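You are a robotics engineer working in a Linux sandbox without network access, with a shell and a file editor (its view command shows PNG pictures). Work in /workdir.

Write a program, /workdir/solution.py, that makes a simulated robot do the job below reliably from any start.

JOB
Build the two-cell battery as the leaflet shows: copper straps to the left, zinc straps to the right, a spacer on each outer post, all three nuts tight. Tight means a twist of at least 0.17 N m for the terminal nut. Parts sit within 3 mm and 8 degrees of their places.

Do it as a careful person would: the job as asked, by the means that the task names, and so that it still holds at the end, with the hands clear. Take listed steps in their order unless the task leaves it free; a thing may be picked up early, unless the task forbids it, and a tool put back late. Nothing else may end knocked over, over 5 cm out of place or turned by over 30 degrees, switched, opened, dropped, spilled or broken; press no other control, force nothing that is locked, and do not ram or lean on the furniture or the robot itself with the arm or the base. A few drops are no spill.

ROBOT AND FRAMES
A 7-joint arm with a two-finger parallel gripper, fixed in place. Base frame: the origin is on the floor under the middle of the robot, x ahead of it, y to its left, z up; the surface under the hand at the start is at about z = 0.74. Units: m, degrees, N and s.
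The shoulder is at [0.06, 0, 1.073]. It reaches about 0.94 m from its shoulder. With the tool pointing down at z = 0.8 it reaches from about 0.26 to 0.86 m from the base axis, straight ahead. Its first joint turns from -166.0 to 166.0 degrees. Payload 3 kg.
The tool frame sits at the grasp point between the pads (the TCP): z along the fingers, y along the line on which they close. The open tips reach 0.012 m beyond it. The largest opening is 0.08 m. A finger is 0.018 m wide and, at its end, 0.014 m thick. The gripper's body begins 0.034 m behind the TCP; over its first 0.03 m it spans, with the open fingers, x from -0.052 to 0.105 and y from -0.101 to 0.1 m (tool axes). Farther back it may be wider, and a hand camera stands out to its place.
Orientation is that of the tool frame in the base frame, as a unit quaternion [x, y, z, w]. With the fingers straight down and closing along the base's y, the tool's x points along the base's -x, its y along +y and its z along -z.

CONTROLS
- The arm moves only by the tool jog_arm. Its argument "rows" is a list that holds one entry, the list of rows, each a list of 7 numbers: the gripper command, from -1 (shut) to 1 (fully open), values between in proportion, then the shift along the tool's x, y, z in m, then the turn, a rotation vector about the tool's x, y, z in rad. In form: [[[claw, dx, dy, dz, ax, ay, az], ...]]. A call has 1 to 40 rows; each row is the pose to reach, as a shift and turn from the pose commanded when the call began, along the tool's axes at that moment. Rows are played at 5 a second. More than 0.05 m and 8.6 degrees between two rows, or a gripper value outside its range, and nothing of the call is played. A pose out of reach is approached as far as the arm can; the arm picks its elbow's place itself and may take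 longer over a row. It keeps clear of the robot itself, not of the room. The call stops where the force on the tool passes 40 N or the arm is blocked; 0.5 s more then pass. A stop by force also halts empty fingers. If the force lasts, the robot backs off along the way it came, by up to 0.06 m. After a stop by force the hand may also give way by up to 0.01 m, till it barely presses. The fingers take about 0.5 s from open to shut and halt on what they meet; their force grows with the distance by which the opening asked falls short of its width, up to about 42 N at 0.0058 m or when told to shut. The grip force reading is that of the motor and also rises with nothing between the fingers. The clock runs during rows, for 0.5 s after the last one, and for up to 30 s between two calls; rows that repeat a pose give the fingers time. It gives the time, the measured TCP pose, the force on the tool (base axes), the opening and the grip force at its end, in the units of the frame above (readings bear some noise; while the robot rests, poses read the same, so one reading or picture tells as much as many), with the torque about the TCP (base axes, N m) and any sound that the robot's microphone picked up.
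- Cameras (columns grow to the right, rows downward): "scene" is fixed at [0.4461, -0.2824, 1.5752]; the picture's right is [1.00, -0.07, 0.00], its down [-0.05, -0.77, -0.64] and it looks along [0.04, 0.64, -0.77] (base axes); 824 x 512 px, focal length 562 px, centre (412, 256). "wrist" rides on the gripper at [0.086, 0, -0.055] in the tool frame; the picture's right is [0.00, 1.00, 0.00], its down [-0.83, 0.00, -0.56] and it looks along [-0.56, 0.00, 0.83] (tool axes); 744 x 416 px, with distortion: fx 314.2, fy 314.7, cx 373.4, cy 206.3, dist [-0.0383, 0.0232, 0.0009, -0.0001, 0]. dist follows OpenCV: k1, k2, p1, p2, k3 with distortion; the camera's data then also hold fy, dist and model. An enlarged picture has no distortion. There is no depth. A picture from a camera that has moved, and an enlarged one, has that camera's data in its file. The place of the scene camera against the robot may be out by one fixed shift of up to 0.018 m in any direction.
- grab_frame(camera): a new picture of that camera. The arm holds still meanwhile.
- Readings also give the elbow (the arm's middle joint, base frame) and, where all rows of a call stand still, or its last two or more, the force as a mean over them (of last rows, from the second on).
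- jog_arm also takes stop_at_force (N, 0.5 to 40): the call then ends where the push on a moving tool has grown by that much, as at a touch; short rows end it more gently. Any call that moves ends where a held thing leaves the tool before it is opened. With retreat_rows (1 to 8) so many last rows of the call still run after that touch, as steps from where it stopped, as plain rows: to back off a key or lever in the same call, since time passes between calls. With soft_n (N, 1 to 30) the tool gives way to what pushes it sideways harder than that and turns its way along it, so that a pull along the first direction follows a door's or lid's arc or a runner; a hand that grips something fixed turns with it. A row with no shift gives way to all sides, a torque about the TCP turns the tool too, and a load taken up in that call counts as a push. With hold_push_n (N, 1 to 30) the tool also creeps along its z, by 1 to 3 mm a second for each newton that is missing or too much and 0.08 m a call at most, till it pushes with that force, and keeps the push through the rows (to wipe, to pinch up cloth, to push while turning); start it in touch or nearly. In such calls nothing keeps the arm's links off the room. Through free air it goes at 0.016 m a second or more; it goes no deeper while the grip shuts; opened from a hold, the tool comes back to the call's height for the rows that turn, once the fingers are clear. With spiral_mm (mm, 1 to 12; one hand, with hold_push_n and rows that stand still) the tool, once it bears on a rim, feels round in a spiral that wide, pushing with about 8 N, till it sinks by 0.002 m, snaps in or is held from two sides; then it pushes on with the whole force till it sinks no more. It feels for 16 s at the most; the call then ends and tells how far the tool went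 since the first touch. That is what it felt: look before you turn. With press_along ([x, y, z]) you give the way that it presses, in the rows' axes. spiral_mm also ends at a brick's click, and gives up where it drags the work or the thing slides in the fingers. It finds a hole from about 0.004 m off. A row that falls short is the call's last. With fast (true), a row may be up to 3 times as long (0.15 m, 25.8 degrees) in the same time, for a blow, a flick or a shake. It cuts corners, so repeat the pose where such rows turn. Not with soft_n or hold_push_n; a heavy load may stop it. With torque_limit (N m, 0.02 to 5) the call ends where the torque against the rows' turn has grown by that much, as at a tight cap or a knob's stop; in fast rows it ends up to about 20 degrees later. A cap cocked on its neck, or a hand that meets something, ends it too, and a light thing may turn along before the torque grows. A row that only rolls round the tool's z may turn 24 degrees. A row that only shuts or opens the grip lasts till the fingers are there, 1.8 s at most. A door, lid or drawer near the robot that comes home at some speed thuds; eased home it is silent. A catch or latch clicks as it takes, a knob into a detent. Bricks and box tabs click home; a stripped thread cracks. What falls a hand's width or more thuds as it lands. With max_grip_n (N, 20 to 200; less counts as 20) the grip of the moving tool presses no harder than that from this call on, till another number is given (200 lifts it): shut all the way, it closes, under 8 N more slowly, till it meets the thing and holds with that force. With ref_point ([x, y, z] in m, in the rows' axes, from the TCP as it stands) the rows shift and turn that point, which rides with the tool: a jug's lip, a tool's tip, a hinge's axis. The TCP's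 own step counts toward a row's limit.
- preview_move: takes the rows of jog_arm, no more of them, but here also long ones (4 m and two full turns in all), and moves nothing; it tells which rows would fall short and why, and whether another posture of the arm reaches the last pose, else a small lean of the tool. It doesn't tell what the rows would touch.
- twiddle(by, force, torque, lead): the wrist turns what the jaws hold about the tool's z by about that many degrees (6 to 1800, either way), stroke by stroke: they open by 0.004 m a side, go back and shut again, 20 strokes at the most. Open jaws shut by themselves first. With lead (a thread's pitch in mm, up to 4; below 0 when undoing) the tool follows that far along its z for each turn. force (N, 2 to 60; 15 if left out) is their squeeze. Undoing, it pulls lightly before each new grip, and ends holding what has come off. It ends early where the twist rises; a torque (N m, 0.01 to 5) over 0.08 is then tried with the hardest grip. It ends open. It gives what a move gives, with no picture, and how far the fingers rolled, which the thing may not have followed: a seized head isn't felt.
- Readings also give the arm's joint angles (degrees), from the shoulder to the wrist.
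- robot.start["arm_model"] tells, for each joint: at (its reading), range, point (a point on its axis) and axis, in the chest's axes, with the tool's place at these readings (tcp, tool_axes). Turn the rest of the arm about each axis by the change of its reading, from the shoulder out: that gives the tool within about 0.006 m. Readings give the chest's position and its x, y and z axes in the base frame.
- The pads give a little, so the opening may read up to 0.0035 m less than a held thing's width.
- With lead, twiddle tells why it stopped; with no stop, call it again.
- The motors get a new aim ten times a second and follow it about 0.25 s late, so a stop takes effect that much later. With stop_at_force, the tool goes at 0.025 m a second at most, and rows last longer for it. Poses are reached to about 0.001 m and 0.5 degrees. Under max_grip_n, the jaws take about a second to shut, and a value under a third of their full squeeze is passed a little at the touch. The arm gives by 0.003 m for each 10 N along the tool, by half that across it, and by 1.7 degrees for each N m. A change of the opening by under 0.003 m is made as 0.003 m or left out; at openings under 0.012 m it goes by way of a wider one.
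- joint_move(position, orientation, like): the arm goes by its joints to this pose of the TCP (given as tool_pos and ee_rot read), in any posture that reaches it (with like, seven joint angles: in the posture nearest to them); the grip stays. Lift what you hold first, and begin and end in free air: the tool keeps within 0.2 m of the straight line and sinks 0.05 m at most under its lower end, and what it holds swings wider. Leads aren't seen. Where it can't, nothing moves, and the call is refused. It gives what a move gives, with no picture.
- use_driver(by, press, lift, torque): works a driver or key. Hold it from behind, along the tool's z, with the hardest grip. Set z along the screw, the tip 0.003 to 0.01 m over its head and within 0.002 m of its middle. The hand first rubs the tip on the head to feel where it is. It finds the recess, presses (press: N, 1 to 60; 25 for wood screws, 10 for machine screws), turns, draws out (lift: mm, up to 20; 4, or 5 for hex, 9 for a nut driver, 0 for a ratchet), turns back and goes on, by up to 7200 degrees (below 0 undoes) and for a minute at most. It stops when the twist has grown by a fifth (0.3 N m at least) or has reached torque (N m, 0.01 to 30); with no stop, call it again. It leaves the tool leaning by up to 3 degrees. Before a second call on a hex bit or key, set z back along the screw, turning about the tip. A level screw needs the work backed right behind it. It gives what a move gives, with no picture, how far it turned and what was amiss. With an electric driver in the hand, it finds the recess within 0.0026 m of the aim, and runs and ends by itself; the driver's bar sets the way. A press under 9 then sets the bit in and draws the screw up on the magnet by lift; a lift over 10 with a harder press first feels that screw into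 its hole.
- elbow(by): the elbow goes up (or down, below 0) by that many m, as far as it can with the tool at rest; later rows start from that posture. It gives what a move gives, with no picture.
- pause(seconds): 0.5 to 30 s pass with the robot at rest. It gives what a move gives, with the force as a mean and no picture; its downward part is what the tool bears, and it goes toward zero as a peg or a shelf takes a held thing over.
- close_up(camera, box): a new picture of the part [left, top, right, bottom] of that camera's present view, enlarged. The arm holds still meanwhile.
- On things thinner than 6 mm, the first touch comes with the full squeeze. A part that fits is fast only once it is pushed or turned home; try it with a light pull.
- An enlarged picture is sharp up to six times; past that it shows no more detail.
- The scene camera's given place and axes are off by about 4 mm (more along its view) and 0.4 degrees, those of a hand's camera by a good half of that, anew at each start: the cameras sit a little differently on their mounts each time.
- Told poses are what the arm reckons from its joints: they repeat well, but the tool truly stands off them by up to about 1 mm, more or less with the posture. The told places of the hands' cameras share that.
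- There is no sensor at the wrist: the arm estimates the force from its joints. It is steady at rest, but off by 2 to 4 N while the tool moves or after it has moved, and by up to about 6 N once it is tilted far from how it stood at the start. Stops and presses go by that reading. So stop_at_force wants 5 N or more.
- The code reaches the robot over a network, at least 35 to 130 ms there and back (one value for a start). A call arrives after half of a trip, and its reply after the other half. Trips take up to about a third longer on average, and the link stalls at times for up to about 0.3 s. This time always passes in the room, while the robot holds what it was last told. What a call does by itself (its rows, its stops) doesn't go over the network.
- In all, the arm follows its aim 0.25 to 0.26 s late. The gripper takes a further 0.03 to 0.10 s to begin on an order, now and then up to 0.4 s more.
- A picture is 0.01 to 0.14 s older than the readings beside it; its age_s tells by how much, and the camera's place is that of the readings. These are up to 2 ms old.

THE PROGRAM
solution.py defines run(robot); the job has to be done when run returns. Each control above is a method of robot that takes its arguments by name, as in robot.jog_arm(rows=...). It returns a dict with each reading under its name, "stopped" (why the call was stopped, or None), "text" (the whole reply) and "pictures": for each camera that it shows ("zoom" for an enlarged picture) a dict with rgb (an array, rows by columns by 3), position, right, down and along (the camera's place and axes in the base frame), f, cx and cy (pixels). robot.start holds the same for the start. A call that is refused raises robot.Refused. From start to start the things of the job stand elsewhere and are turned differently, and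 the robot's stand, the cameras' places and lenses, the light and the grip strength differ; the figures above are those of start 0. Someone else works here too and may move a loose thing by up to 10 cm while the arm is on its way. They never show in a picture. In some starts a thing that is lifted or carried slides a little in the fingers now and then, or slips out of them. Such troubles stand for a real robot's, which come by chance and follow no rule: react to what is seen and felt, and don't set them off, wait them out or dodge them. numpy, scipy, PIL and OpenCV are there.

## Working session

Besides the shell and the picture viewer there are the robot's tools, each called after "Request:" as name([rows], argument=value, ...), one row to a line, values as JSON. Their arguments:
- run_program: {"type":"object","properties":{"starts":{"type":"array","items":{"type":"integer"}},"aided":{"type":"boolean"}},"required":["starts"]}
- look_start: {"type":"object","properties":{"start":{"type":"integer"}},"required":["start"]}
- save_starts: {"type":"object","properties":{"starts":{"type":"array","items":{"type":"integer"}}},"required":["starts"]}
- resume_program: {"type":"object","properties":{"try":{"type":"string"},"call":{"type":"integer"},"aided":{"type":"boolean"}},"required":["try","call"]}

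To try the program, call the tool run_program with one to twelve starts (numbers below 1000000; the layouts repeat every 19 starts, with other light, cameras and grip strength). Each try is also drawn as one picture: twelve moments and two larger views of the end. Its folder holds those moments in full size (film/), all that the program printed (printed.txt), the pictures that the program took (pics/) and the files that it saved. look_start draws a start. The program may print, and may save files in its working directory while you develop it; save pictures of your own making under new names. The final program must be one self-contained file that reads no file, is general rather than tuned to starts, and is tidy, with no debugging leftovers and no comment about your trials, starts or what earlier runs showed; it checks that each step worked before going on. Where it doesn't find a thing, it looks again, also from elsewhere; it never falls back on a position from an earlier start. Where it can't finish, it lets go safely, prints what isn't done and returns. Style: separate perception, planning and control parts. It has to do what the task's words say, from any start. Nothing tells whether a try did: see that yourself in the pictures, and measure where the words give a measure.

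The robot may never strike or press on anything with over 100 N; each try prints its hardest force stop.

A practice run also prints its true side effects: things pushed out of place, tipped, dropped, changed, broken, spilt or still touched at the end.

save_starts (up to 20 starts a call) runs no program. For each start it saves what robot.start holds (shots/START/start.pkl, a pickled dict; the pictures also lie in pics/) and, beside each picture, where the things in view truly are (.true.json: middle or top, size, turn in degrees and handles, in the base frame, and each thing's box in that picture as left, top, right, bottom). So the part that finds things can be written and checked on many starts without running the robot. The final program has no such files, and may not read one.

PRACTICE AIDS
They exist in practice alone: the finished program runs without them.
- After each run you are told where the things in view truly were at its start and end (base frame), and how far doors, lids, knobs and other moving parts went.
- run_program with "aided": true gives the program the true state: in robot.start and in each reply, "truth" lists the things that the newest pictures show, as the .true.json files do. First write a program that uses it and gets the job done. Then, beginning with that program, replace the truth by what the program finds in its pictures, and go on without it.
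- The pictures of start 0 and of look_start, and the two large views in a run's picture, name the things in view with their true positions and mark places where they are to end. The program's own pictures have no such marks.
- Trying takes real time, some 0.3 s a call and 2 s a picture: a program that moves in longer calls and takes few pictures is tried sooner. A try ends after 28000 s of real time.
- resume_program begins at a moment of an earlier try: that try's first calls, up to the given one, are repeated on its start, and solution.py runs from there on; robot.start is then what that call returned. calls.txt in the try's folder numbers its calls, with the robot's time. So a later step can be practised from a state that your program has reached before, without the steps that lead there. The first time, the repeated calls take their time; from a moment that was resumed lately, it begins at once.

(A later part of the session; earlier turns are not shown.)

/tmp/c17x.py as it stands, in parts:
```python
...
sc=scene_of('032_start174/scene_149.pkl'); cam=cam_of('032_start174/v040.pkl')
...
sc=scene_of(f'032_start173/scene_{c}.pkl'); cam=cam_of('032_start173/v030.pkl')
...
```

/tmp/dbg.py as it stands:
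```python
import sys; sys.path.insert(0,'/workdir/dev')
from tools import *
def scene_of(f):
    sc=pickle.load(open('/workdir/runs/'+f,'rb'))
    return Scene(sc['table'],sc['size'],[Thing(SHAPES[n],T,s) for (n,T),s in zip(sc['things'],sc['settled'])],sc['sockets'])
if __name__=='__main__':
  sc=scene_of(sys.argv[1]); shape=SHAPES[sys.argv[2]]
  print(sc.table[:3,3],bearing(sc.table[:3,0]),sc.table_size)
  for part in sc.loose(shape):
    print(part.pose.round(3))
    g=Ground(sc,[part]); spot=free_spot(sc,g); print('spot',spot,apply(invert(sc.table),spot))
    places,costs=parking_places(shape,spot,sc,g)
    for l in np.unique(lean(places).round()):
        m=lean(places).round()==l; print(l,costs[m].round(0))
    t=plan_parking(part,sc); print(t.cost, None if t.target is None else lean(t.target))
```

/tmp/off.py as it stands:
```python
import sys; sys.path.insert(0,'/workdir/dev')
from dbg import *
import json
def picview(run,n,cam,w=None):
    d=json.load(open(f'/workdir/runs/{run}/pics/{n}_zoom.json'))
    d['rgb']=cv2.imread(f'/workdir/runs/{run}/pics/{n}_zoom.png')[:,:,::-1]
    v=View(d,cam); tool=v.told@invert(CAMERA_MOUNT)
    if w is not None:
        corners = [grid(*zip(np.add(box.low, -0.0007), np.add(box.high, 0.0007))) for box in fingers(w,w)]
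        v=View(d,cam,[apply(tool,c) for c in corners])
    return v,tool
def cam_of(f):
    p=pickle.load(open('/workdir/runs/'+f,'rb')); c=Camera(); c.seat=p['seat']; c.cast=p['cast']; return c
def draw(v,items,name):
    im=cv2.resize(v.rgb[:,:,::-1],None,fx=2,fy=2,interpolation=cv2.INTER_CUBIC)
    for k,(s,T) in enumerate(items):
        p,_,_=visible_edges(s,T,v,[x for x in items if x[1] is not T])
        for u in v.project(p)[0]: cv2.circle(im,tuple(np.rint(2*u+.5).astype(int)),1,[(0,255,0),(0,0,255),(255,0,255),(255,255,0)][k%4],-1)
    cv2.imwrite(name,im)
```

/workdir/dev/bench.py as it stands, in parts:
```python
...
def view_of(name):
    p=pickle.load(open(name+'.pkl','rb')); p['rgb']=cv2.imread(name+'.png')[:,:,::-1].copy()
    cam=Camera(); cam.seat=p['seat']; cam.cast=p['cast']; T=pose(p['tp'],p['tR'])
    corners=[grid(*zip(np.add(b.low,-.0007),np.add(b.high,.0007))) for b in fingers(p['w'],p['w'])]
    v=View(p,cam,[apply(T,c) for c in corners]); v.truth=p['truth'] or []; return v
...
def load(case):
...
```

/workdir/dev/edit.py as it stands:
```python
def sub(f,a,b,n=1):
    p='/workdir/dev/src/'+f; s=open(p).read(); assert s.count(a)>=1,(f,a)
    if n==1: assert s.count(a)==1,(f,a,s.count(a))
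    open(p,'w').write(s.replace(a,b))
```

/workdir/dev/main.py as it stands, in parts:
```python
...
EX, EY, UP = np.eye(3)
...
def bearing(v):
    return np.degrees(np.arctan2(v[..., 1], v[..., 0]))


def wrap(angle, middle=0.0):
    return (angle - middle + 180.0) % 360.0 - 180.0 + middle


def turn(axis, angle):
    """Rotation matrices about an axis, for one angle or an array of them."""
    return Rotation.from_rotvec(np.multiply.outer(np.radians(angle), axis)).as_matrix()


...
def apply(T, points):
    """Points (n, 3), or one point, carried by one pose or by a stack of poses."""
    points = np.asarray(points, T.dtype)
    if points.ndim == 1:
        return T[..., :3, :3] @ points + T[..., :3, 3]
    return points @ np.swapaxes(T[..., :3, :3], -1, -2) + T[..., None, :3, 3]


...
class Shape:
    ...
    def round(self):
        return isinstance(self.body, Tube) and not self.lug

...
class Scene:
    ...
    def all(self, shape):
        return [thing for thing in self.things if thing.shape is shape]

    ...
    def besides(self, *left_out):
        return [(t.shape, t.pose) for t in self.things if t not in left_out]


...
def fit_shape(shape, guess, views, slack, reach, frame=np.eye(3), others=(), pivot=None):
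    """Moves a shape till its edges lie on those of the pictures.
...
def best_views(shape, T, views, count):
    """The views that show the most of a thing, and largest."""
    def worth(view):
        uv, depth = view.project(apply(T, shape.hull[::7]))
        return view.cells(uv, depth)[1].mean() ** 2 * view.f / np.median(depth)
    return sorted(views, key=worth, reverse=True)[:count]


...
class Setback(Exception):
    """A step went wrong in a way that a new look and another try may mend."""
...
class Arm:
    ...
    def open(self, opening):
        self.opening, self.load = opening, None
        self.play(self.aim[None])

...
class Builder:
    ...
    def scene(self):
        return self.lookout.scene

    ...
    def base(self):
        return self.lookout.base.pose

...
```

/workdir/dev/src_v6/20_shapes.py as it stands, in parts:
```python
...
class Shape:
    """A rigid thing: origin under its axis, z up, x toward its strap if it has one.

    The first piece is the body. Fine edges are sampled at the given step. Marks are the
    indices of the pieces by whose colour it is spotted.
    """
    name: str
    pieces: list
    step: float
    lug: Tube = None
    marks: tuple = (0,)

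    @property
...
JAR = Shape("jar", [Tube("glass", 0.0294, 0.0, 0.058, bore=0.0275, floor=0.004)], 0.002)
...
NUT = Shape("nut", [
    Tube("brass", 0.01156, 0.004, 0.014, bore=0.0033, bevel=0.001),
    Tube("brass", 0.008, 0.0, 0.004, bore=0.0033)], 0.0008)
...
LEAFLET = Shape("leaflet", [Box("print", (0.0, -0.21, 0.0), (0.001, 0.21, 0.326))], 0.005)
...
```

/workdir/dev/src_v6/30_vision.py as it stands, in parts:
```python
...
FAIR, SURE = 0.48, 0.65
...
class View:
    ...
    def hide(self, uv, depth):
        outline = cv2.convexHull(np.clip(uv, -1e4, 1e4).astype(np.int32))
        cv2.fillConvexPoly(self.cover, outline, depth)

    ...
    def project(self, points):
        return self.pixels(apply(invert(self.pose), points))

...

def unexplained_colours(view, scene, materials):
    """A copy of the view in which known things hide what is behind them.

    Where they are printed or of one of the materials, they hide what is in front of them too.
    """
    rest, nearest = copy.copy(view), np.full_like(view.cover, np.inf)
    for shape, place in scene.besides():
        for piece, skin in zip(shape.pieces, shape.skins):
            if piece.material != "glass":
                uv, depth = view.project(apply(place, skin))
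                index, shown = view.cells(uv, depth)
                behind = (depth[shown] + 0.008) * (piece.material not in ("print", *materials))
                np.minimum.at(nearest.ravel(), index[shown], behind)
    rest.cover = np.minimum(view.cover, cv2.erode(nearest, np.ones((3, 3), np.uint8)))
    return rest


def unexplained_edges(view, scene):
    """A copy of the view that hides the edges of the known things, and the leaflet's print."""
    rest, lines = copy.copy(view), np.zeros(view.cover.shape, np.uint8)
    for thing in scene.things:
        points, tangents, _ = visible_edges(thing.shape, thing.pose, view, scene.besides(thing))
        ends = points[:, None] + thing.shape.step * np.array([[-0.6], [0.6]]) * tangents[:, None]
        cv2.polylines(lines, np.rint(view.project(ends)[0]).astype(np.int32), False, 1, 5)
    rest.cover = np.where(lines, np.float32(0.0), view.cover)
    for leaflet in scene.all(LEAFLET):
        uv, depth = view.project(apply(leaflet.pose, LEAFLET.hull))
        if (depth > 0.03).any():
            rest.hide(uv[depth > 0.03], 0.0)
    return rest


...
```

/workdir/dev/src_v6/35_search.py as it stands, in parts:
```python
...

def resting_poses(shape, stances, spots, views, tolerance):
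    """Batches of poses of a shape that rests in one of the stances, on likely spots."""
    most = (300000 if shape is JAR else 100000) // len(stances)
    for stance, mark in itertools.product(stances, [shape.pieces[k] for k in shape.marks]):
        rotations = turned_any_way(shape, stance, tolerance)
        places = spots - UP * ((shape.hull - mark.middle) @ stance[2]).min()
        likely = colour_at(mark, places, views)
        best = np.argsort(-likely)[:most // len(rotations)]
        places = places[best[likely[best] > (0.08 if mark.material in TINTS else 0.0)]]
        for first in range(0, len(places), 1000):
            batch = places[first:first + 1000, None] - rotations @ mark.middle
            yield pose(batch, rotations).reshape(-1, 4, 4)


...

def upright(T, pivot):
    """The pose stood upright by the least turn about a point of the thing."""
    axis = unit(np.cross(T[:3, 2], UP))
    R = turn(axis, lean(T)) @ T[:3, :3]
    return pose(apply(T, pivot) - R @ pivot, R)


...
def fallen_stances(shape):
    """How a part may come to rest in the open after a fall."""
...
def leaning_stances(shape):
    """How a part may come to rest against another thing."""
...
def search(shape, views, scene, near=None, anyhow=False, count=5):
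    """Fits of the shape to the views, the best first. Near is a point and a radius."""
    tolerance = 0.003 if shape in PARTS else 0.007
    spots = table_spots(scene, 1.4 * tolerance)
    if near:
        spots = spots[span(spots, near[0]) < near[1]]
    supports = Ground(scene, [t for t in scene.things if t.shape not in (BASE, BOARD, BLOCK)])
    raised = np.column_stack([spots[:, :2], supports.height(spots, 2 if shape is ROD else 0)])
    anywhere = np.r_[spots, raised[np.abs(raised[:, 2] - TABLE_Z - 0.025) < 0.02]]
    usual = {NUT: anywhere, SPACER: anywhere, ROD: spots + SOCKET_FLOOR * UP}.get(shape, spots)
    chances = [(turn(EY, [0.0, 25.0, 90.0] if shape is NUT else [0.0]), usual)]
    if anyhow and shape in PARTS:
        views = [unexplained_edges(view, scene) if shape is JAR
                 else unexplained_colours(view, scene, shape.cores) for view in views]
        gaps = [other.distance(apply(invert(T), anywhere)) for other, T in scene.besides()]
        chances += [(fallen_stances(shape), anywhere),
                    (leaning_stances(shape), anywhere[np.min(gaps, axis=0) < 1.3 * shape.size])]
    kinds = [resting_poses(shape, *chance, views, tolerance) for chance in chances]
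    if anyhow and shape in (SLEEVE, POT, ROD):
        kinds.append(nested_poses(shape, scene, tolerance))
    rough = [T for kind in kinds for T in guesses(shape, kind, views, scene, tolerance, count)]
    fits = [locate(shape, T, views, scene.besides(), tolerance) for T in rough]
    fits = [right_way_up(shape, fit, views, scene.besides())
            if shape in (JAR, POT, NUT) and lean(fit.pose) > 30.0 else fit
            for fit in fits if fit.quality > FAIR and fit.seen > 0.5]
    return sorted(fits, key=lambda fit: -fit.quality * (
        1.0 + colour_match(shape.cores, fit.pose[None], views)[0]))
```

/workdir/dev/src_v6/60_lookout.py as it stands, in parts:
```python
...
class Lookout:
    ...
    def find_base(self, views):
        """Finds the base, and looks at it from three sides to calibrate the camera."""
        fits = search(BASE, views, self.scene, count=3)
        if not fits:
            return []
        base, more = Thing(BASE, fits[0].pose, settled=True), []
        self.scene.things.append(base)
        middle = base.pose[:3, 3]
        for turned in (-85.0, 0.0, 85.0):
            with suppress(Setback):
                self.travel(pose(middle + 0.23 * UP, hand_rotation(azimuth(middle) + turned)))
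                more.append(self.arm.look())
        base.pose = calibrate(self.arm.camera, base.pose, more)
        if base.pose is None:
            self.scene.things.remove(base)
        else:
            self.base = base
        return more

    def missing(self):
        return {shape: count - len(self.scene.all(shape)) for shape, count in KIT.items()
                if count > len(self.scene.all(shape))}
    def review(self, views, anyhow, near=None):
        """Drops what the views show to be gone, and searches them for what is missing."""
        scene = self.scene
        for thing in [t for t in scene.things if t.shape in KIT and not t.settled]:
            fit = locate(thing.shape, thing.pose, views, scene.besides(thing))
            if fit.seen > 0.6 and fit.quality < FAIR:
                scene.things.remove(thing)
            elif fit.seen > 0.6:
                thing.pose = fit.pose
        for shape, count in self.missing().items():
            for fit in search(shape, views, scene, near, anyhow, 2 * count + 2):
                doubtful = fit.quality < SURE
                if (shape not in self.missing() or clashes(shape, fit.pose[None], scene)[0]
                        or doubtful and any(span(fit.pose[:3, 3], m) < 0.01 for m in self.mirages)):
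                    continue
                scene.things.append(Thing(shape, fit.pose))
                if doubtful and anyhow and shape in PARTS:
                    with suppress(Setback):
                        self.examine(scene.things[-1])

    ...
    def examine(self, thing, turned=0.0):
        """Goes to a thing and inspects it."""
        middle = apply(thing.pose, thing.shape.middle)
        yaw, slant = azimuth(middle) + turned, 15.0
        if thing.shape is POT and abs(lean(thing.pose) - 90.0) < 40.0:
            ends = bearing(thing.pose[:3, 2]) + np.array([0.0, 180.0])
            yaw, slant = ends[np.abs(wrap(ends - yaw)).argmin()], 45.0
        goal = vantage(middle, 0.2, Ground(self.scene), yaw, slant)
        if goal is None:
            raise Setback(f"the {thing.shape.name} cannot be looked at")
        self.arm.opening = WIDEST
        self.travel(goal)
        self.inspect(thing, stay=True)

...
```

View /tmp/a.png

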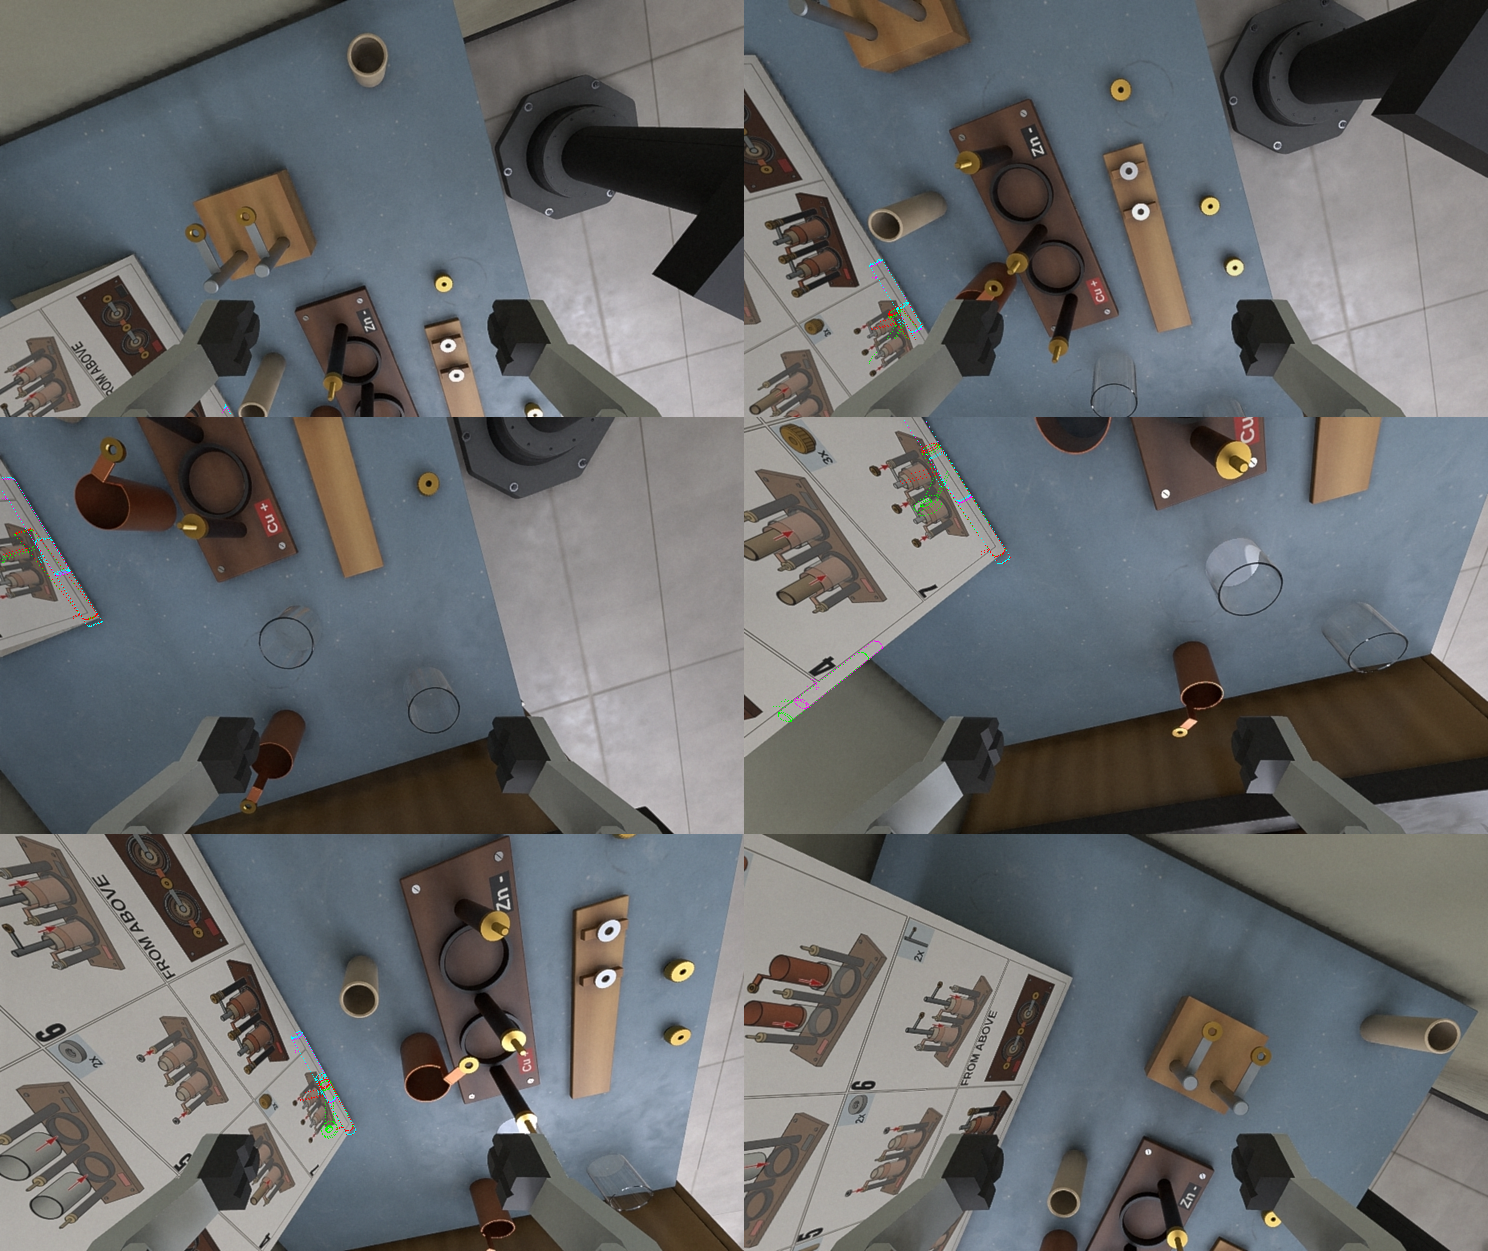

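```bash
cd /workdir; cat > /tmp/leaf.py <<'EOF'
import sys; sys.path.insert(0,'/workdir/dev'); sys.path.insert(0,'/tmp')
from bench import *
from dbg import scene_of
for f in sorted(glob.glob('/workdir/runs/0[23]*/scene.pkl'))[-45:]:
    d=os.path.dirname(f)
    try: sc=scene_of(f[len('/workdir/runs/'):])
    except Exception: continue
    T=sc.all(LEAFLET)[0].pose; tr=None
    for v in sorted(glob.glob(d+'/v0*.pkl'))[:15]:
        for t in pickle.load(open(v,'rb'))['truth'] or []:
            if t['name']=='leaflet': tr=t
    if not tr: continue
    mid=apply(T,LEAFLET.middle); y=bearing(T[:3,1])-90
    e=turn(UP,-y)@(np.array(tr['centre'])-mid)
    print(d[-12:],(1000*e).round(0),'dyaw %.1f'%wrap(tr['yaw']+90-y),tr['size'])
EOF
python /tmp/leaf.py; grep -n "def vantage" -A28 dev/src/*.py; cat /tmp/c173.py | head -40; ls /tmp/c17*.py
```

```text
022_start101 [-7.  3.  1.] dyaw -1.3 [0.42, 0.193, 0.265]
022_start103 [3. 6. 1.] dyaw -1.7 [0.42, 0.193, 0.265]
022_start105 [-4.  4.  1.] dyaw 0.0 [0.42, 0.193, 0.265]
022_start108 [-6.  3.  1.] dyaw 1.5 [0.42, 0.193, 0.265]
/022_start97 [-8. -6.  1.] dyaw -0.8 [0.42, 0.193, 0.265]
/022_start99 [-4. -0.  1.] dyaw -2.0 [0.42, 0.193, 0.265]
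024_start113 [-9. -4.  1.] dyaw 1.0 [0.42, 0.193, 0.265]
025_start113 [-7.  5.  1.] dyaw 1.0 [0.42, 0.193, 0.265]
026_start106 [6. 2. 1.] dyaw 0.5 [0.42, 0.193, 0.265]
026_start131 [-7. 11.  1.] dyaw -1.0 [0.42, 0.193, 0.265]
026_start132 [-9. -5.  1.] dyaw 1.0 [0.42, 0.193, 0.265]
026_start135 [-5.  4.  1.] dyaw -0.0 [0.42, 0.193, 0.265]
027_start132 [-9. -5.  1.] dyaw 1.0 [0.42, 0.193, 0.265]
028_start138 [ 1. -3.  1.] dyaw 1.0 [0.42, 0.193, 0.265]
028_start142 [-5.  1.  1.] dyaw -1.0 [0.42, 0.193, 0.265]
028_start144 [-5. -2.  1.] dyaw -1.6 [0.42, 0.193, 0.265]
028_start145 [-0.  5.  1.] dyaw -1.0 [0.42, 0.193, 0.265]
028_start147 [-9.  7.  1.] dyaw -2.7 [0.42, 0.193, 0.265]
028_start148 [-0. -8.  1.] dyaw 0.0 [0.42, 0.193, 0.265]
028_start150 [-7.  7.  1.] dyaw -1.0 [0.42, 0.193, 0.265]
028_start151 [-8. -4.  1.] dyaw 3.0 [0.42, 0.193, 0.265]
029_start152 [-1. -5.  1.] dyaw -0.0 [0.42, 0.193, 0.265]
029_start155 [-12.   3.   1.] dyaw 0.0 [0.42, 0.193, 0.265]
029_start158 [ 6. -1.  1.] dyaw 1.0 [0.42, 0.193, 0.265]
029_start160 [-3.  2.  1.] dyaw 0.0 [0.42, 0.193, 0.265]
029_start163 [-7. -6.  1.] dyaw 0.0 [0.42, 0.193, 0.265]
029_start165 [-3. -2.  1.] dyaw 1.0 [0.42, 0.193, 0.265]
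029_start167 [-7.  6.  1.] dyaw 2.0 [0.42, 0.193, 0.265]
029_start168 [-1.  0.  1.] dyaw -0.5 [0.42, 0.193, 0.265]
030_start152 [-1. -5.  1.] dyaw -0.0 [0.42, 0.193, 0.265]
030_start153 [ 1. -2.  1.] dyaw 2.0 [0.42, 0.193, 0.265]
030_start154 [-8. -4.  1.] dyaw -0.0 [0.42, 0.193, 0.265]
030_start156 [-10.   4.   1.] dyaw 2.0 [0.42, 0.193, 0.265]
030_start159 [-2.  3.  1.] dyaw -1.0 [0.42, 0.193, 0.265]
030_start162 [ 7. -1.  1.] dyaw 0.0 [0.42, 0.193, 0.265]
030_start167 [-7.  6.  1.] dyaw 2.0 [0.42, 0.193, 0.265]
030_start170 [-18.  -0.   1.] dyaw 1.0 [0.42, 0.193, 0.265]
032_start173 [-4.  5.  1.] dyaw -2.0 [0.42, 0.193, 0.265]
032_start174 [-9. -1.  1.] dyaw 0.0 [0.42, 0.193, 0.265]
034_start179 [-4. -2.  1.] dyaw 0.0 [0.42, 0.193, 0.265]
034_start180 [-5.  4.  1.] dyaw -1.0 [0.42, 0.193, 0.265]
034_start181 [7. 3. 1.] dyaw 0.0 [0.42, 0.193, 0.265]
034_start182 [-8. -2.  1.] dyaw -1.7 [0.42, 0.193, 0.265]
034_start183 [-4.  2.  1.] dyaw 2.6 [0.42, 0.193, 0.265]
034_start184 [-6. -5.  1.] dyaw 1.0 [0.42, 0.193, 0.265]
dev/src/40_planning.py:160:def vantage(point, distance, ground, yaw=None, slant=15.0):
dev/src/40_planning.py-161-    """A free tool pose from which the camera looks at the point, near that yaw and slant."""
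dev/src/40_planning.py-162-    yaw = azimuth(point) if yaw is None else yaw
dev/src/40_planning.py-163-    turns, slants = grid(np.arange(-180.0, 180.0, 15.0), np.arange(0.0, 61.0, 7.5)).T
dev/src/40_planning.py-164-    eye = hand_rotation(yaw + turns, slants - 34.2) @ CAMERA_MOUNT[:3, :3]
dev/src/40_planning.py-165-    T = pose(point - distance * eye[..., 2], eye) @ invert(CAMERA_MOUNT)
dev/src/40_planning.py-166-    cost = 0.3 * posture_cost(T) + np.abs(turns) / 40.0 + np.abs(slants - slant) / 10.0
dev/src/40_planning.py-167-    points = np.concatenate([HAND_POINTS, finger_points(0.0, WIDEST, 0.01)])
dev/src/40_planning.py-168-    cost[ground.headroom(T, points)[:, -1] < 0.02] = np.inf
dev/src/40_planning.py-169-    return T[cost.argmin()] if np.isfinite(cost.min()) else None
dev/src/40_planning.py-170-
dev/src/40_planning.py-171-
/tmp/c17x.pycat: /tmp/c173.py: No such file or directory
```

```bash
cd /workdir; cat > /tmp/leaf2.py <<'EOF'
import sys; sys.path.insert(0,'/workdir/dev'); sys.path.insert(0,'/tmp')
from bench import *
from dbg import scene_of
for f in sorted(glob.glob('/workdir/runs/0[23]*/scene.pkl'))[-45:][int(sys.argv[1])::2]:
    d=os.path.dirname(f)
    try: sc=scene_of(f[len('/workdir/runs/'):])
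    except Exception: continue
    T=sc.all(LEAFLET)[0].pose; tr=None
    for v in sorted(glob.glob(d+'/v0*.pkl'))[:15]:
        for t in pickle.load(open(v,'rb'))['truth'] or []:
            if t['name']=='leaflet': tr=t
    if not tr or not os.path.exists(d+'/v010.pkl') or '032_' in d: continue
    cam=pickle.load(open(d+'/v010.pkl','rb'))
    views=[view_of(d+'/v%03d'%k) for k in range(1,10)]
    for v in views: v.camera.seat=cam['seat']
    def err(T):
        mid=apply(T,LEAFLET.middle); y=bearing(T[:3,1])-90
        e=turn(UP,-y)@(np.array(tr['centre'])-mid); return '%s dyaw %.1f'%((1000*e).round(0),wrap(tr['yaw']+90-y))
    t=time.time()
    fit=fit_shape(LEAFLET,T,best_views(LEAFLET,T,views,4),(.008,.008,.0003,.05,.05,2.0),.03,others=sc.besides(*sc.all(LEAFLET)))
    print(d[-12:],err(T),'->',err(fit.pose),'q%.2f s%.1f %.1fs'%(fit.quality,fit.seen,time.time()-t),flush=True)
EOF
python /tmp/leaf2.py 0 > /tmp/l0.txt & python /tmp/leaf2.py 1 > /tmp/l1.txt; wait; cat /tmp/l0.txt /tmp/l1.txt; cat /tmp/c17x.py
```

```text
022_start101 [-7.  3.  1.] dyaw -1.3 -> [-2. -0. -1.] dyaw 0.3 q0.69 s1.6 0.4s
022_start105 [-4.  4.  1.] dyaw 0.0 -> [-4. -2.  1.] dyaw 0.2 q0.73 s1.3 0.4s
/022_start97 [-8. -6.  1.] dyaw -0.8 -> [-3. -3. -0.] dyaw -0.0 q0.61 s1.6 0.3s
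024_start113 [-9. -4.  1.] dyaw 1.0 -> [-4. -5.  0.] dyaw 0.1 q0.64 s1.9 0.4s
026_start106 [6. 2. 1.] dyaw 0.5 -> [-1. -2.  0.] dyaw -0.3 q0.77 s1.6 0.4s
026_start132 [-9. -5.  1.] dyaw 1.0 -> [-5. -5. -0.] dyaw 0.5 q0.66 s1.9 0.4s
028_start142 [-5.  1.  1.] dyaw -1.0 -> [-4.  2.  0.] dyaw 0.0 q0.72 s1.6 0.4s
028_start145 [-0.  5.  1.] dyaw -1.0 -> [-5.  3.  0.] dyaw 0.3 q0.69 s1.7 0.4s
028_start148 [-0. -8.  1.] dyaw 0.0 -> [-5. -0.  0.] dyaw 0.2 q0.74 s1.5 0.4s
028_start151 [-8. -4.  1.] dyaw 3.0 -> [-3. -6.  0.] dyaw 0.4 q0.74 s1.9 0.4s
029_start155 [-12.   3.   1.] dyaw 0.0 -> [-4. -2.  1.] dyaw 0.0 q0.72 s1.4 0.4s
029_start160 [-3.  2.  1.] dyaw 0.0 -> [-11.  -1.   0.] dyaw -0.1 q0.72 s1.4 0.4s
029_start165 [-3. -2.  1.] dyaw 1.0 -> [-3. -0. -0.] dyaw -0.3 q0.86 s1.3 0.4s
029_start168 [-1.  0.  1.] dyaw -0.5 -> [-2.  5.  0.] dyaw 0.2 q0.70 s1.5 0.4s
030_start153 [ 1. -2.  1.] dyaw 2.0 -> [-3. -6.  0.] dyaw 0.2 q0.80 s1.5 0.3s
030_start156 [-10.   4.   1.] dyaw 2.0 -> [-4.  5.  0.] dyaw 0.0 q0.73 s1.7 0.4s
030_start162 [ 7. -1.  1.] dyaw 0.0 -> [-1.  2.  0.] dyaw 0.4 q0.70 s1.3 0.3s
030_start170 [-18.  -0.   1.] dyaw 1.0 -> [-5. -5.  0.] dyaw 0.7 q0.67 s2.0 0.4s
034_start180 [-5.  4.  1.] dyaw -1.0 -> [-3.  1.  0.] dyaw -0.1 q0.67 s1.6 0.4s
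034_start182 [-8. -2.  1.] dyaw -1.7 -> [-2.  1.  1.] dyaw -0.5 q0.81 s1.5 0.4s
034_start184 [-6. -5.  1.] dyaw 1.0 -> [-2. -1. -0.] dyaw -0.2 q0.75 s1.3 0.3s
022_start103 [3. 6. 1.] dyaw -1.7 -> [-1. -0.  0.] dyaw 0.0 q0.81 s1.4 0.5s
022_start108 [-6.  3.  1.] dyaw 1.5 -> [-1. -1. -0.] dyaw -0.3 q0.81 s1.3 0.4s
/022_start99 [-4. -0.  1.] dyaw -2.0 -> [-3.  3.  0.] dyaw -0.4 q0.77 s1.7 0.3s
025_start113 [-7.  5.  1.] dyaw 1.0 -> [-4. -6.  1.] dyaw 0.2 q0.67 s1.9 0.4s
026_start131 [-7. 11.  1.] dyaw -1.0 -> [-3. -0.  0.] dyaw 0.6 q0.82 s1.5 0.3s
026_start135 [-5.  4.  1.] dyaw -0.0 -> [-3. -1. -0.] dyaw 0.1 q0.76 s1.5 0.3s
028_start138 [ 1. -3.  1.] dyaw 1.0 -> [-3. -6.  0.] dyaw 0.1 q0.66 s2.0 0.4s
028_start144 [-5. -2.  1.] dyaw -1.6 -> [-2. -1. -0.] dyaw -0.5 q0.78 s1.4 0.3s
028_start147 [-9.  7.  1.] dyaw -2.7 -> [-3.  1.  0.] dyaw -0.5 q0.82 s1.3 0.4s
028_start150 [-7.  7.  1.] dyaw -1.0 -> [-5. -3.  1.] dyaw 0.3 q0.81 s1.5 0.3s
029_start152 [-1. -5.  1.] dyaw -0.0 -> [ -2. -10.  -1.] dyaw 0.3 q0.73 s1.7 0.3s
029_start158 [ 6. -1.  1.] dyaw 1.0 -> [-2.  0. -1.] dyaw 0.2 q0.74 s1.6 0.3s
029_start163 [-7. -6.  1.] dyaw 0.0 -> [-4. -1.  0.] dyaw -0.5 q0.85 s1.4 0.3s
029_start167 [-7.  6.  1.] dyaw 2.0 -> [-2.  2. -0.] dyaw 0.5 q0.79 s1.4 0.3s
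030_start152 [-1. -5.  1.] dyaw -0.0 -> [-2. -9. -0.] dyaw 0.5 q0.72 s1.7 0.4s
030_start154 [-8. -4.  1.] dyaw -0.0 -> [-4. -3. -0.] dyaw 0.1 q0.77 s1.4 0.4s
030_start159 [-2.  3.  1.] dyaw -1.0 -> [-2.  4. -0.] dyaw 0.1 q0.80 s1.3 0.3s
030_start167 [-7.  6.  1.] dyaw 2.0 -> [-2.  2.  0.] dyaw 0.5 q0.78 s1.4 0.3s
034_start179 [-4. -2.  1.] dyaw 0.0 -> [-3. -3.  0.] dyaw -0.2 q0.82 s1.4 0.3s
034_start181 [7. 3. 1.] dyaw 0.0 -> [-0.  3. -0.] dyaw 0.3 q0.76 s1.3 0.4s
034_start183 [-4.  2.  1.] dyaw 2.6 -> [-5.  2.  1.] dyaw 0.1 q0.65 s1.4 0.3s
import sys; sys.path.insert(0,'/tmp')
from off import *
def show(shape,views,sc,near):
    t=time.time(); fits=search(shape,views,sc,near,True,4)
    for f in fits[:5]: print('  ',round(f.quality,2),round(f.seen,2),f.pose[:3,3],'lean %.0f yaw %.0f'%(lean(f.pose),bearing(f.pose[:3,0])),apply(f.pose,(shape.hull.min(0)+shape.hull.max(0))/2),clashes(shape,f.pose[None],sc))
    print('  %.0fs'%(time.time()-t)); return fits
sc=scene_of('032_start174/scene_149.pkl'); cam=cam_of('032_start174/v040.pkl')
rod=[r for r in sc.loose(ROD) if r.pose[0,3]>.6][0]; sc.take(rod)
views=[picview('031_start174',n,cam,.08)[0] for n in('219','221')]
print(174); fits=show(ROD,views,sc,(np.array([.459,.416,.76]),.22))
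if fits:
    v=picview('031_start174','215',cam,.08)[0]; f=locate(ROD,fits[0].pose,[v],sc.besides()); print('close',f.quality,f.seen,f.pose[:3,3],lean(f.pose),bearing(f.pose[:3,0])); draw(v,[(ROD,f.pose)],'/tmp/o215.png')
import re
n=[l for l in open('/workdir/runs/032_start173/log.txt') if l.startswith('#') or l.startswith('== left zinc')]
k=[i for i,l in enumerate(n) if l.startswith('==')][0]; c=re.match(r'#(\d+)',n[k-1]).group(1)
sc=scene_of(f'032_start173/scene_{c}.pkl'); cam=cam_of('032_start173/v030.pkl')
rod=[r for r in sc.loose(ROD) if r.pose[0,3]>.7][0]; sc.take(rod)
for names,near in((('231','233'),(np.array([.72,.28,.76]),.22)),(('235','237','239','242','244','246'),None),(('248','250','252','255','257','259'),None),(('262','264','266','269','271','273'),None)):
    print(173,names); views=[picview('031_start173',n,cam,.08)[0] for n in names]; fits=show(ROD,views,sc,near)
    if fits and near: pickle.dump(fits[0].pose,open('/tmp/rod173.pkl','wb')); draw(views[1],[(ROD,fits[0].pose)],'/tmp/o233.png')
```

```bash
cd /workdir/dev; cat > /tmp/e1.py <<'EOF'
from edit import sub
sub('30_vision.py','''def unexplained_colours(view, scene, materials):
    """A copy of the view in which known things hide what is behind them.

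    Where they are printed or of one of the materials, they hide what is in front of them too.
    """
    rest, nearest = copy.copy(view), np.full_like(view.cover, np.inf)
    for shape, place in scene.besides():
''','''def without_leaflet(view, scene):
    """A copy of the view that hides the leaflet, whose print looks like all sorts of things."""
    rest = copy.copy(view)
    rest.cover = view.cover.copy()
    for leaflet in scene.all(LEAFLET):
        uv, depth = view.project(apply(leaflet.pose, 1.08 * LEAFLET.hull - 0.08 * LEAFLET.middle))
        if (depth > 0.03).any():
            rest.hide(uv[depth > 0.03], 0.0)
    return rest


def unexplained_colours(view, scene, materials):
    """A copy of the view in which known things hide what is behind them.

    Where they are of one of the materials, they hide what is in front of them too.
    """
    rest, nearest = without_leaflet(view, scene), np.full_like(view.cover, np.inf)
    for shape, place in scene.besides(*scene.all(LEAFLET)):
''')
sub('30_vision.py','''(piece.material not in ("print", *materials))''','''(piece.material not in materials)''')
sub('30_vision.py','''    rest.cover = np.minimum(view.cover, cv2.erode(''','''    rest.cover = np.minimum(rest.cover, cv2.erode(''')
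sub('30_vision.py','''    """A copy of the view that hides the edges of the known things, and the leaflet's print."""
    rest, lines = copy.copy(view), np.zeros(view.cover.shape, np.uint8)
''','''    """A copy of the view that hides the edges of the known things."""
    rest, lines = without_leaflet(view, scene), np.zeros(view.cover.shape, np.uint8)
''')
sub('30_vision.py','''    rest.cover = np.where(lines, np.float32(0.0), view.cover)
    for leaflet in scene.all(LEAFLET):
        uv, depth = view.project(apply(leaflet.pose, LEAFLET.hull))
        if (depth > 0.03).any():
            rest.hide(uv[depth > 0.03], 0.0)
    return rest
''','''    rest.cover[lines > 0] = 0.0
    return rest
''')
sub('35_search.py','''def resting_poses(shape, stances, spots, views, tolerance):
    """Batches of poses of a shape that rests in one of the stances, on likely spots."""
    most = (300000 if shape is JAR else 100000) // len(stances)
    for stance, mark in itertools.product(stances, [shape.pieces[k] for k in shape.marks]):
''','''def resting_poses(shape, mark, stances, spots, views, tolerance):
    """Batches of poses of a shape that rests in one of the stances, where its mark may be."""
    most = (300000 if shape is JAR else 100000) // len(stances)
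    for stance in stances:
''')
sub('35_search.py','''    chances = [(turn(EY, [0.0, 25.0, 90.0] if shape is NUT else [0.0]), usual)]
''','''    marks = [shape.pieces[k] for k in shape.marks]
    chances = [(marks[0], turn(EY, [0.0, 25.0, 90.0] if shape is NUT else [0.0]), usual)]
''')
sub('35_search.py','''        chances += [(fallen_stances(shape), anywhere),
                    (leaning_stances(shape), anywhere[np.min(gaps, axis=0) < 1.3 * shape.size])]
''','''        beside = anywhere[np.min(gaps, axis=0) < 1.3 * shape.size]
        for mark in marks:
            chances += [(mark, fallen_stances(shape), anywhere),
                        (mark, leaning_stances(shape), beside)]
''')
sub('35_search.py','''def upright(T, pivot):''','''def locate_leaflet(guess, views, others):
    """Refines the leaflet's place on the table."""
    fit = fit_shape(LEAFLET, guess, best_views(LEAFLET, guess, views, 4),
                    (0.008, 0.008, 0.0003, 0.05, 0.05, 2.0), 0.03, others=others)
    return fit.pose if fit.quality > FAIR else guess


def upright(T, pivot):''')
sub('20_shapes.py','''    indices of the pieces by whose colour it is spotted.''','''    indices of the pieces by whose colour it is spotted, the most telling first.''')
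sub('60_lookout.py','''        if base.pose is None:
            self.scene.things.remove(base)
        else:
            self.base = base
        return more
''','''        if base.pose is None:
            self.scene.things.remove(base)
            return more
        self.base = base
        for leaflet in self.scene.all(LEAFLET):
            leaflet.pose = locate_leaflet(leaflet.pose, views + more, self.scene.besides(leaflet))
        return more
''')
sub('60_lookout.py','''                doubtful = fit.quality < SURE
''','''                doubtful = fit.quality < SURE or fit.seen < 1.0
''')
sub('60_lookout.py','''        if goal is None:
            raise Setback(f"the {thing.shape.name} cannot be looked at")
''','''        if goal is None:
            self.scene.things.remove(thing)
            raise Setback(f"the {thing.shape.name} cannot be looked at")
''')
EOF
PYTHONPATH=. python /tmp/e1.py && python build.py; grep -n "SHOULDER" src/*.py | head -20; cat src/40_planning.py
```

```text
src/40_planning.py:5:SHOULDER = np.array([0.06, 0.0, 1.073])
src/40_planning.py:49:    return bearing(point - SHOULDER)
src/40_planning.py:70:    flange = place - WRIST_TO_TOOL * z - SHOULDER
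src/40_planning.py:82:    wrist = span(apply(T, -WRIST_TO_TOOL * UP), SHOULDER)
src/40_planning.py:84:                   (0.25 - span(T[:, :3, 3], SHOULDER)) / 0.03,
src/45_grasps.py:198:    return spots, room - np.maximum(np.abs(span(spots, SHOULDER) - 0.55) - 0.1, 0.0)
src/45_grasps.py:329:    in_reach = span(end, SHOULDER) < max(span(hull.mean(axis=0), SHOULDER) + 0.015, 0.75)
src/50_arm.py:129:        if self.move(at_height(self.aim, max(self.aim[2, 3], SHOULDER[2] + 0.05))):
src/50_arm.py:131:            self.swing(pose(SHOULDER + 0.55 * heading(ahead) + 0.05 * UP,
src/60_lookout.py:53:        high = SHOULDER + 0.42 * heading(direction) + 0.18 * UP
# ======================================================================================
# Planning: reach, clearance, routes, places to look from
# ======================================================================================

SHOULDER = np.array([0.06, 0.0, 1.073])
ARM_STRETCH, WRIST_OFFSET, WRIST_TO_TOOL = 0.719, 0.088, 0.207
ROLL_MIDDLE, ROLL_RANGE, WRIST_BEND = 45.0, 152.0, 130.0
MOST_TILT = 56.0
WIDEST = 0.08
PAD_HALF, PAD_BACK, PAD_TIP = 0.009, -0.008, 0.012
CAMERA_MOUNT = pose((0.086, 0.0, -0.055), turn(EY, -34.2) @ turn(UP, 90.0))
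FIELD_OF_VIEW = np.array([1.1, 0.62])
CARRY_Z = TABLE_Z + 0.14
BACK_OFF = 0.055

HAND = [Box("hand", (-0.022, -0.102, -0.060), (0.022, 0.102, -0.034)),
        Box("hand", (-0.031, -0.102, -0.105), (0.031, 0.102, -0.060)),
        Box("hand", (-0.052, -0.018, -0.090), (-0.022, 0.018, -0.044)),
        Box("hand", (0.070, -0.017, -0.110), (0.107, 0.017, -0.048)),
        Box("hand", (0.022, -0.017, -0.110), (0.070, 0.017, -0.075))]
WRIST = Tube("hand", 0.058, -0.26, -0.105)
HAND_POINTS = np.concatenate([box.hull(0.011) for box in HAND] + [WRIST.hull(0.02)])
KNUCKLE_POINTS = Tube("arm", 0.052, -0.057, 0.130, x=WRIST_OFFSET).hull(0.012)


def fingers(shut, wide):
    """Boxes that hold the fingers at all openings from shut to wide."""
    boxes = []
    for half, inner, outer, back, front in ((PAD_HALF, 0.0, 0.0145, PAD_BACK, PAD_TIP),
                                            (0.0100, 0.004, 0.022, -0.020, PAD_BACK),
                                            (0.0110, 0.006, 0.028, -0.036, -0.020)):
        near, far = shut / 2 + inner, wide / 2 + outer
        boxes += [Box("hand", (-half, near, back), (half, far, front)),
                  Box("hand", (-half, -far, back), (half, -near, front))]
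    return boxes


@cache
def finger_points(shut, wide, step):
    return np.concatenate([box.hull(step) for box in fingers(shut, wide)])


def hand_rotation(yaw, pitch=0.0):
    """Fingers down, camera looking along yaw; pitch swings the fingers that way too."""
    return turn(UP, yaw) @ turn(EY, -np.asarray(pitch, float)) @ np.diag([-1.0, 1.0, -1.0])


def azimuth(point):
    return bearing(point - SHOULDER)


def backed_off(T, distance=BACK_OFF):
    return T @ pose((0.0, 0.0, -distance))


def swing_and_yaw(T):
    """The hand's swing away from straight down, and its yaw within the wrist's range."""
    z = T[..., :3, 2]
    swing = unit(np.cross(z, UP)) * np.arccos(np.clip(-z[..., 2:], -1.0, 1.0))
    level = Rotation.from_rotvec(-swing).as_matrix() @ T[..., :3, :3]
    return swing, wrap(bearing(-level[..., 0]), azimuth(T[..., :3, 3]) + ROLL_MIDDLE)


def posture(T):
    """For a stack of tool poses: the arm's spare reach, the wrist's roll and the hand's tilt.

    A wrist that is bent far back needs some bend in the elbow too, which costs reach.
    """
    z, place = T[:, :3, 2], T[:, :3, 3]
    flange = place - WRIST_TO_TOOL * z - SHOULDER
    axial = (flange * z).sum(axis=1)
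    radial = np.linalg.norm(flange - axial[:, None] * z, axis=1) - WRIST_OFFSET
    bend = np.maximum(np.arctan2(radial, axial) - np.radians(WRIST_BEND), 0.0)
    spare = ARM_STRETCH - np.hypot(axial, radial) - bend ** 2 / 2.3
    roll = np.abs(swing_and_yaw(T)[1] - azimuth(place) - ROLL_MIDDLE)
    return spare, roll, 180.0 - lean(T)


def strain(T):
    """How far tool poses are past the limits for planning. Up to 1, the arm still gets there."""
    spare, roll, tilt = posture(T)
    wrist = span(apply(T, -WRIST_TO_TOOL * UP), SHOULDER)
    return np.max([(0.002 - spare) / 0.003, (roll - ROLL_RANGE) / 8.0, (tilt - MOST_TILT) / 10.0,
                   (0.25 - span(T[:, :3, 3], SHOULDER)) / 0.03,
                   np.minimum((0.33 - wrist) / 0.05, (tilt - 35.0) / 10.0)], axis=0)


def posture_cost(T, steady=False):
    """How awkward a stack of tool poses is for the arm; infinite if out of reach.

    Where the hand has to be steady, its tilt counts double.
    """
    spare, roll, tilt = posture(T)
    cost = ((1 + steady) * (tilt / 35.0) ** 2 + 2.0 * np.maximum(1.0 - spare / 0.02, 0.0) ** 2
            + 0.2 * (roll / ROLL_RANGE) ** 2 + np.maximum(roll - 135.0, 0.0) / 15.0)
    return np.where(strain(T) > 0.0, np.inf, cost)


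def body_room(T, ground):
    """The headroom of the hand's body and of the knuckle, in which the forearm ends.

    The knuckle's axis lies across the arm and the tool, and it stands out to the left.
    """
    z, left = T[:, :3, 2], heading(azimuth(T[:, :3, 3]) + 90.0)
    inward = unit(np.cross(left, z))
    knuckle = pose(apply(T, -WRIST_TO_TOOL * UP), np.stack([inward, -z, np.cross(z, inward)], -1))
    return np.minimum(ground.headroom(T, HAND_POINTS),
                      ground.headroom(knuckle, KNUCKLE_POINTS, walls=False))


def crowding(T, ground, shut, wide):
    """How tight it is for the hand at a stack of poses; infinite if it would hit."""
    tips = finger_points(shut, wide, 0.005)
    tight_tips = ground.headroom(T, tips) < [0.0002, 0.001, 0.0015, 0.0015, 0.0015]
    tight_body = body_room(T, ground) < [0.0, 0.002, 0.005, 0.009, 0.014]
    cost = tight_tips @ [0.0, 1.0, 0.3, 0.1, 0.0] + tight_body @ [0.0, 0.0, 1.0, 0.4, 0.15]
    for barred in ground.barred:
        cost[(span(T[:, :3, 3], barred[:3, 3]) < 0.02) & (separation(T, barred)[1] < 20.0)] = np.inf
    return np.where(tight_tips[:, 0] | tight_body[:, 1], np.inf, cost)


def blend(start, goal, shares, turns):
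    """Poses between two, with separate progress for the place and for the rotation."""
    (swing0, yaw0), (swing1, yaw1) = swing_and_yaw(start), swing_and_yaw(goal)
    swing = Rotation.from_rotvec(swing0 + np.outer(turns, swing1 - swing0)).as_matrix()
    place = start[:3, 3] + np.outer(shares, goal[:3, 3] - start[:3, 3])
    return pose(place, swing @ hand_rotation(yaw0 + turns * (yaw1 - yaw0)))


def route(start, goal, scene, load=np.zeros((0, 3))):
    """Legs that go up, across and down, clear of all things. None if there is no way."""
    ground = Ground(scene, walls=TABLE_Z)
    points = np.concatenate([HAND_POINTS, finger_points(0.0, WIDEST, 0.01), load])
    s = np.linspace(0.0, 1.0, 61)
    detour = apply(scene.table, (0.15, 0.0, 0.0)) - (start[:3, 3] + goal[:3, 3]) / 2
    ways = []
    turning = (0.0, 1.0), (0.0, 0.5), (0.5, 1.0), (0.3, 0.7)
    for bow, (begin, end) in itertools.product((0.0, 0.5, 1.0), turning):
        path = blend(start, goal, s, np.clip((s - begin) / (end - begin), 0.0, 1.0))
        path = shifted(path, bow * np.outer(np.sin(np.pi * s), detour * [1, 1, 0]))
        swept = apply(path, points)
        over_parts = CARRY_Z - swept[..., 2].min(axis=1)
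        over_ground = 0.012 - ground.headroom(path, points)[:, 2]
        need = path[:, 2, 3] + np.maximum(over_parts, over_ground)
        need = np.minimum(np.maximum.accumulate(need), np.maximum.accumulate(need[::-1])[::-1])
        path[:, 2, 3] = np.maximum(need, path[:, 2, 3])
        beyond = scene.overhang(swept).max(axis=1)
        beyond = beyond.max() - max(beyond[0], beyond[-1], -0.004)
        strained = max(strain(path).max() - max(strain(start[None])[0], 0.0), 0.0)
        if beyond < 0.005 and strained < 1.0:
            ways.append((path[:, 2, 3].max() + 0.05 * (bow + strained), len(ways), path))
            if over_ground.max() < over_parts.max() + 0.02 and not strained:
                break
    if not ways:
        return None
    path = min(ways)[2]
    return [np.array([start, path[0]]), path, np.array([path[-1], goal])]


def vantage(point, distance, ground, yaw=None, slant=15.0):
    """A free tool pose from which the camera looks at the point, near that yaw and slant."""
    yaw = azimuth(point) if yaw is None else yaw
    turns, slants = grid(np.arange(-180.0, 180.0, 15.0), np.arange(0.0, 61.0, 7.5)).T
    eye = hand_rotation(yaw + turns, slants - 34.2) @ CAMERA_MOUNT[:3, :3]
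    T = pose(point - distance * eye[..., 2], eye) @ invert(CAMERA_MOUNT)
    cost = 0.3 * posture_cost(T) + np.abs(turns) / 40.0 + np.abs(slants - slant) / 10.0
    points = np.concatenate([HAND_POINTS, finger_points(0.0, WIDEST, 0.01)])
    cost[ground.headroom(T, points)[:, -1] < 0.02] = np.inf
    return T[cost.argmin()] if np.isfinite(cost.min()) else None
```

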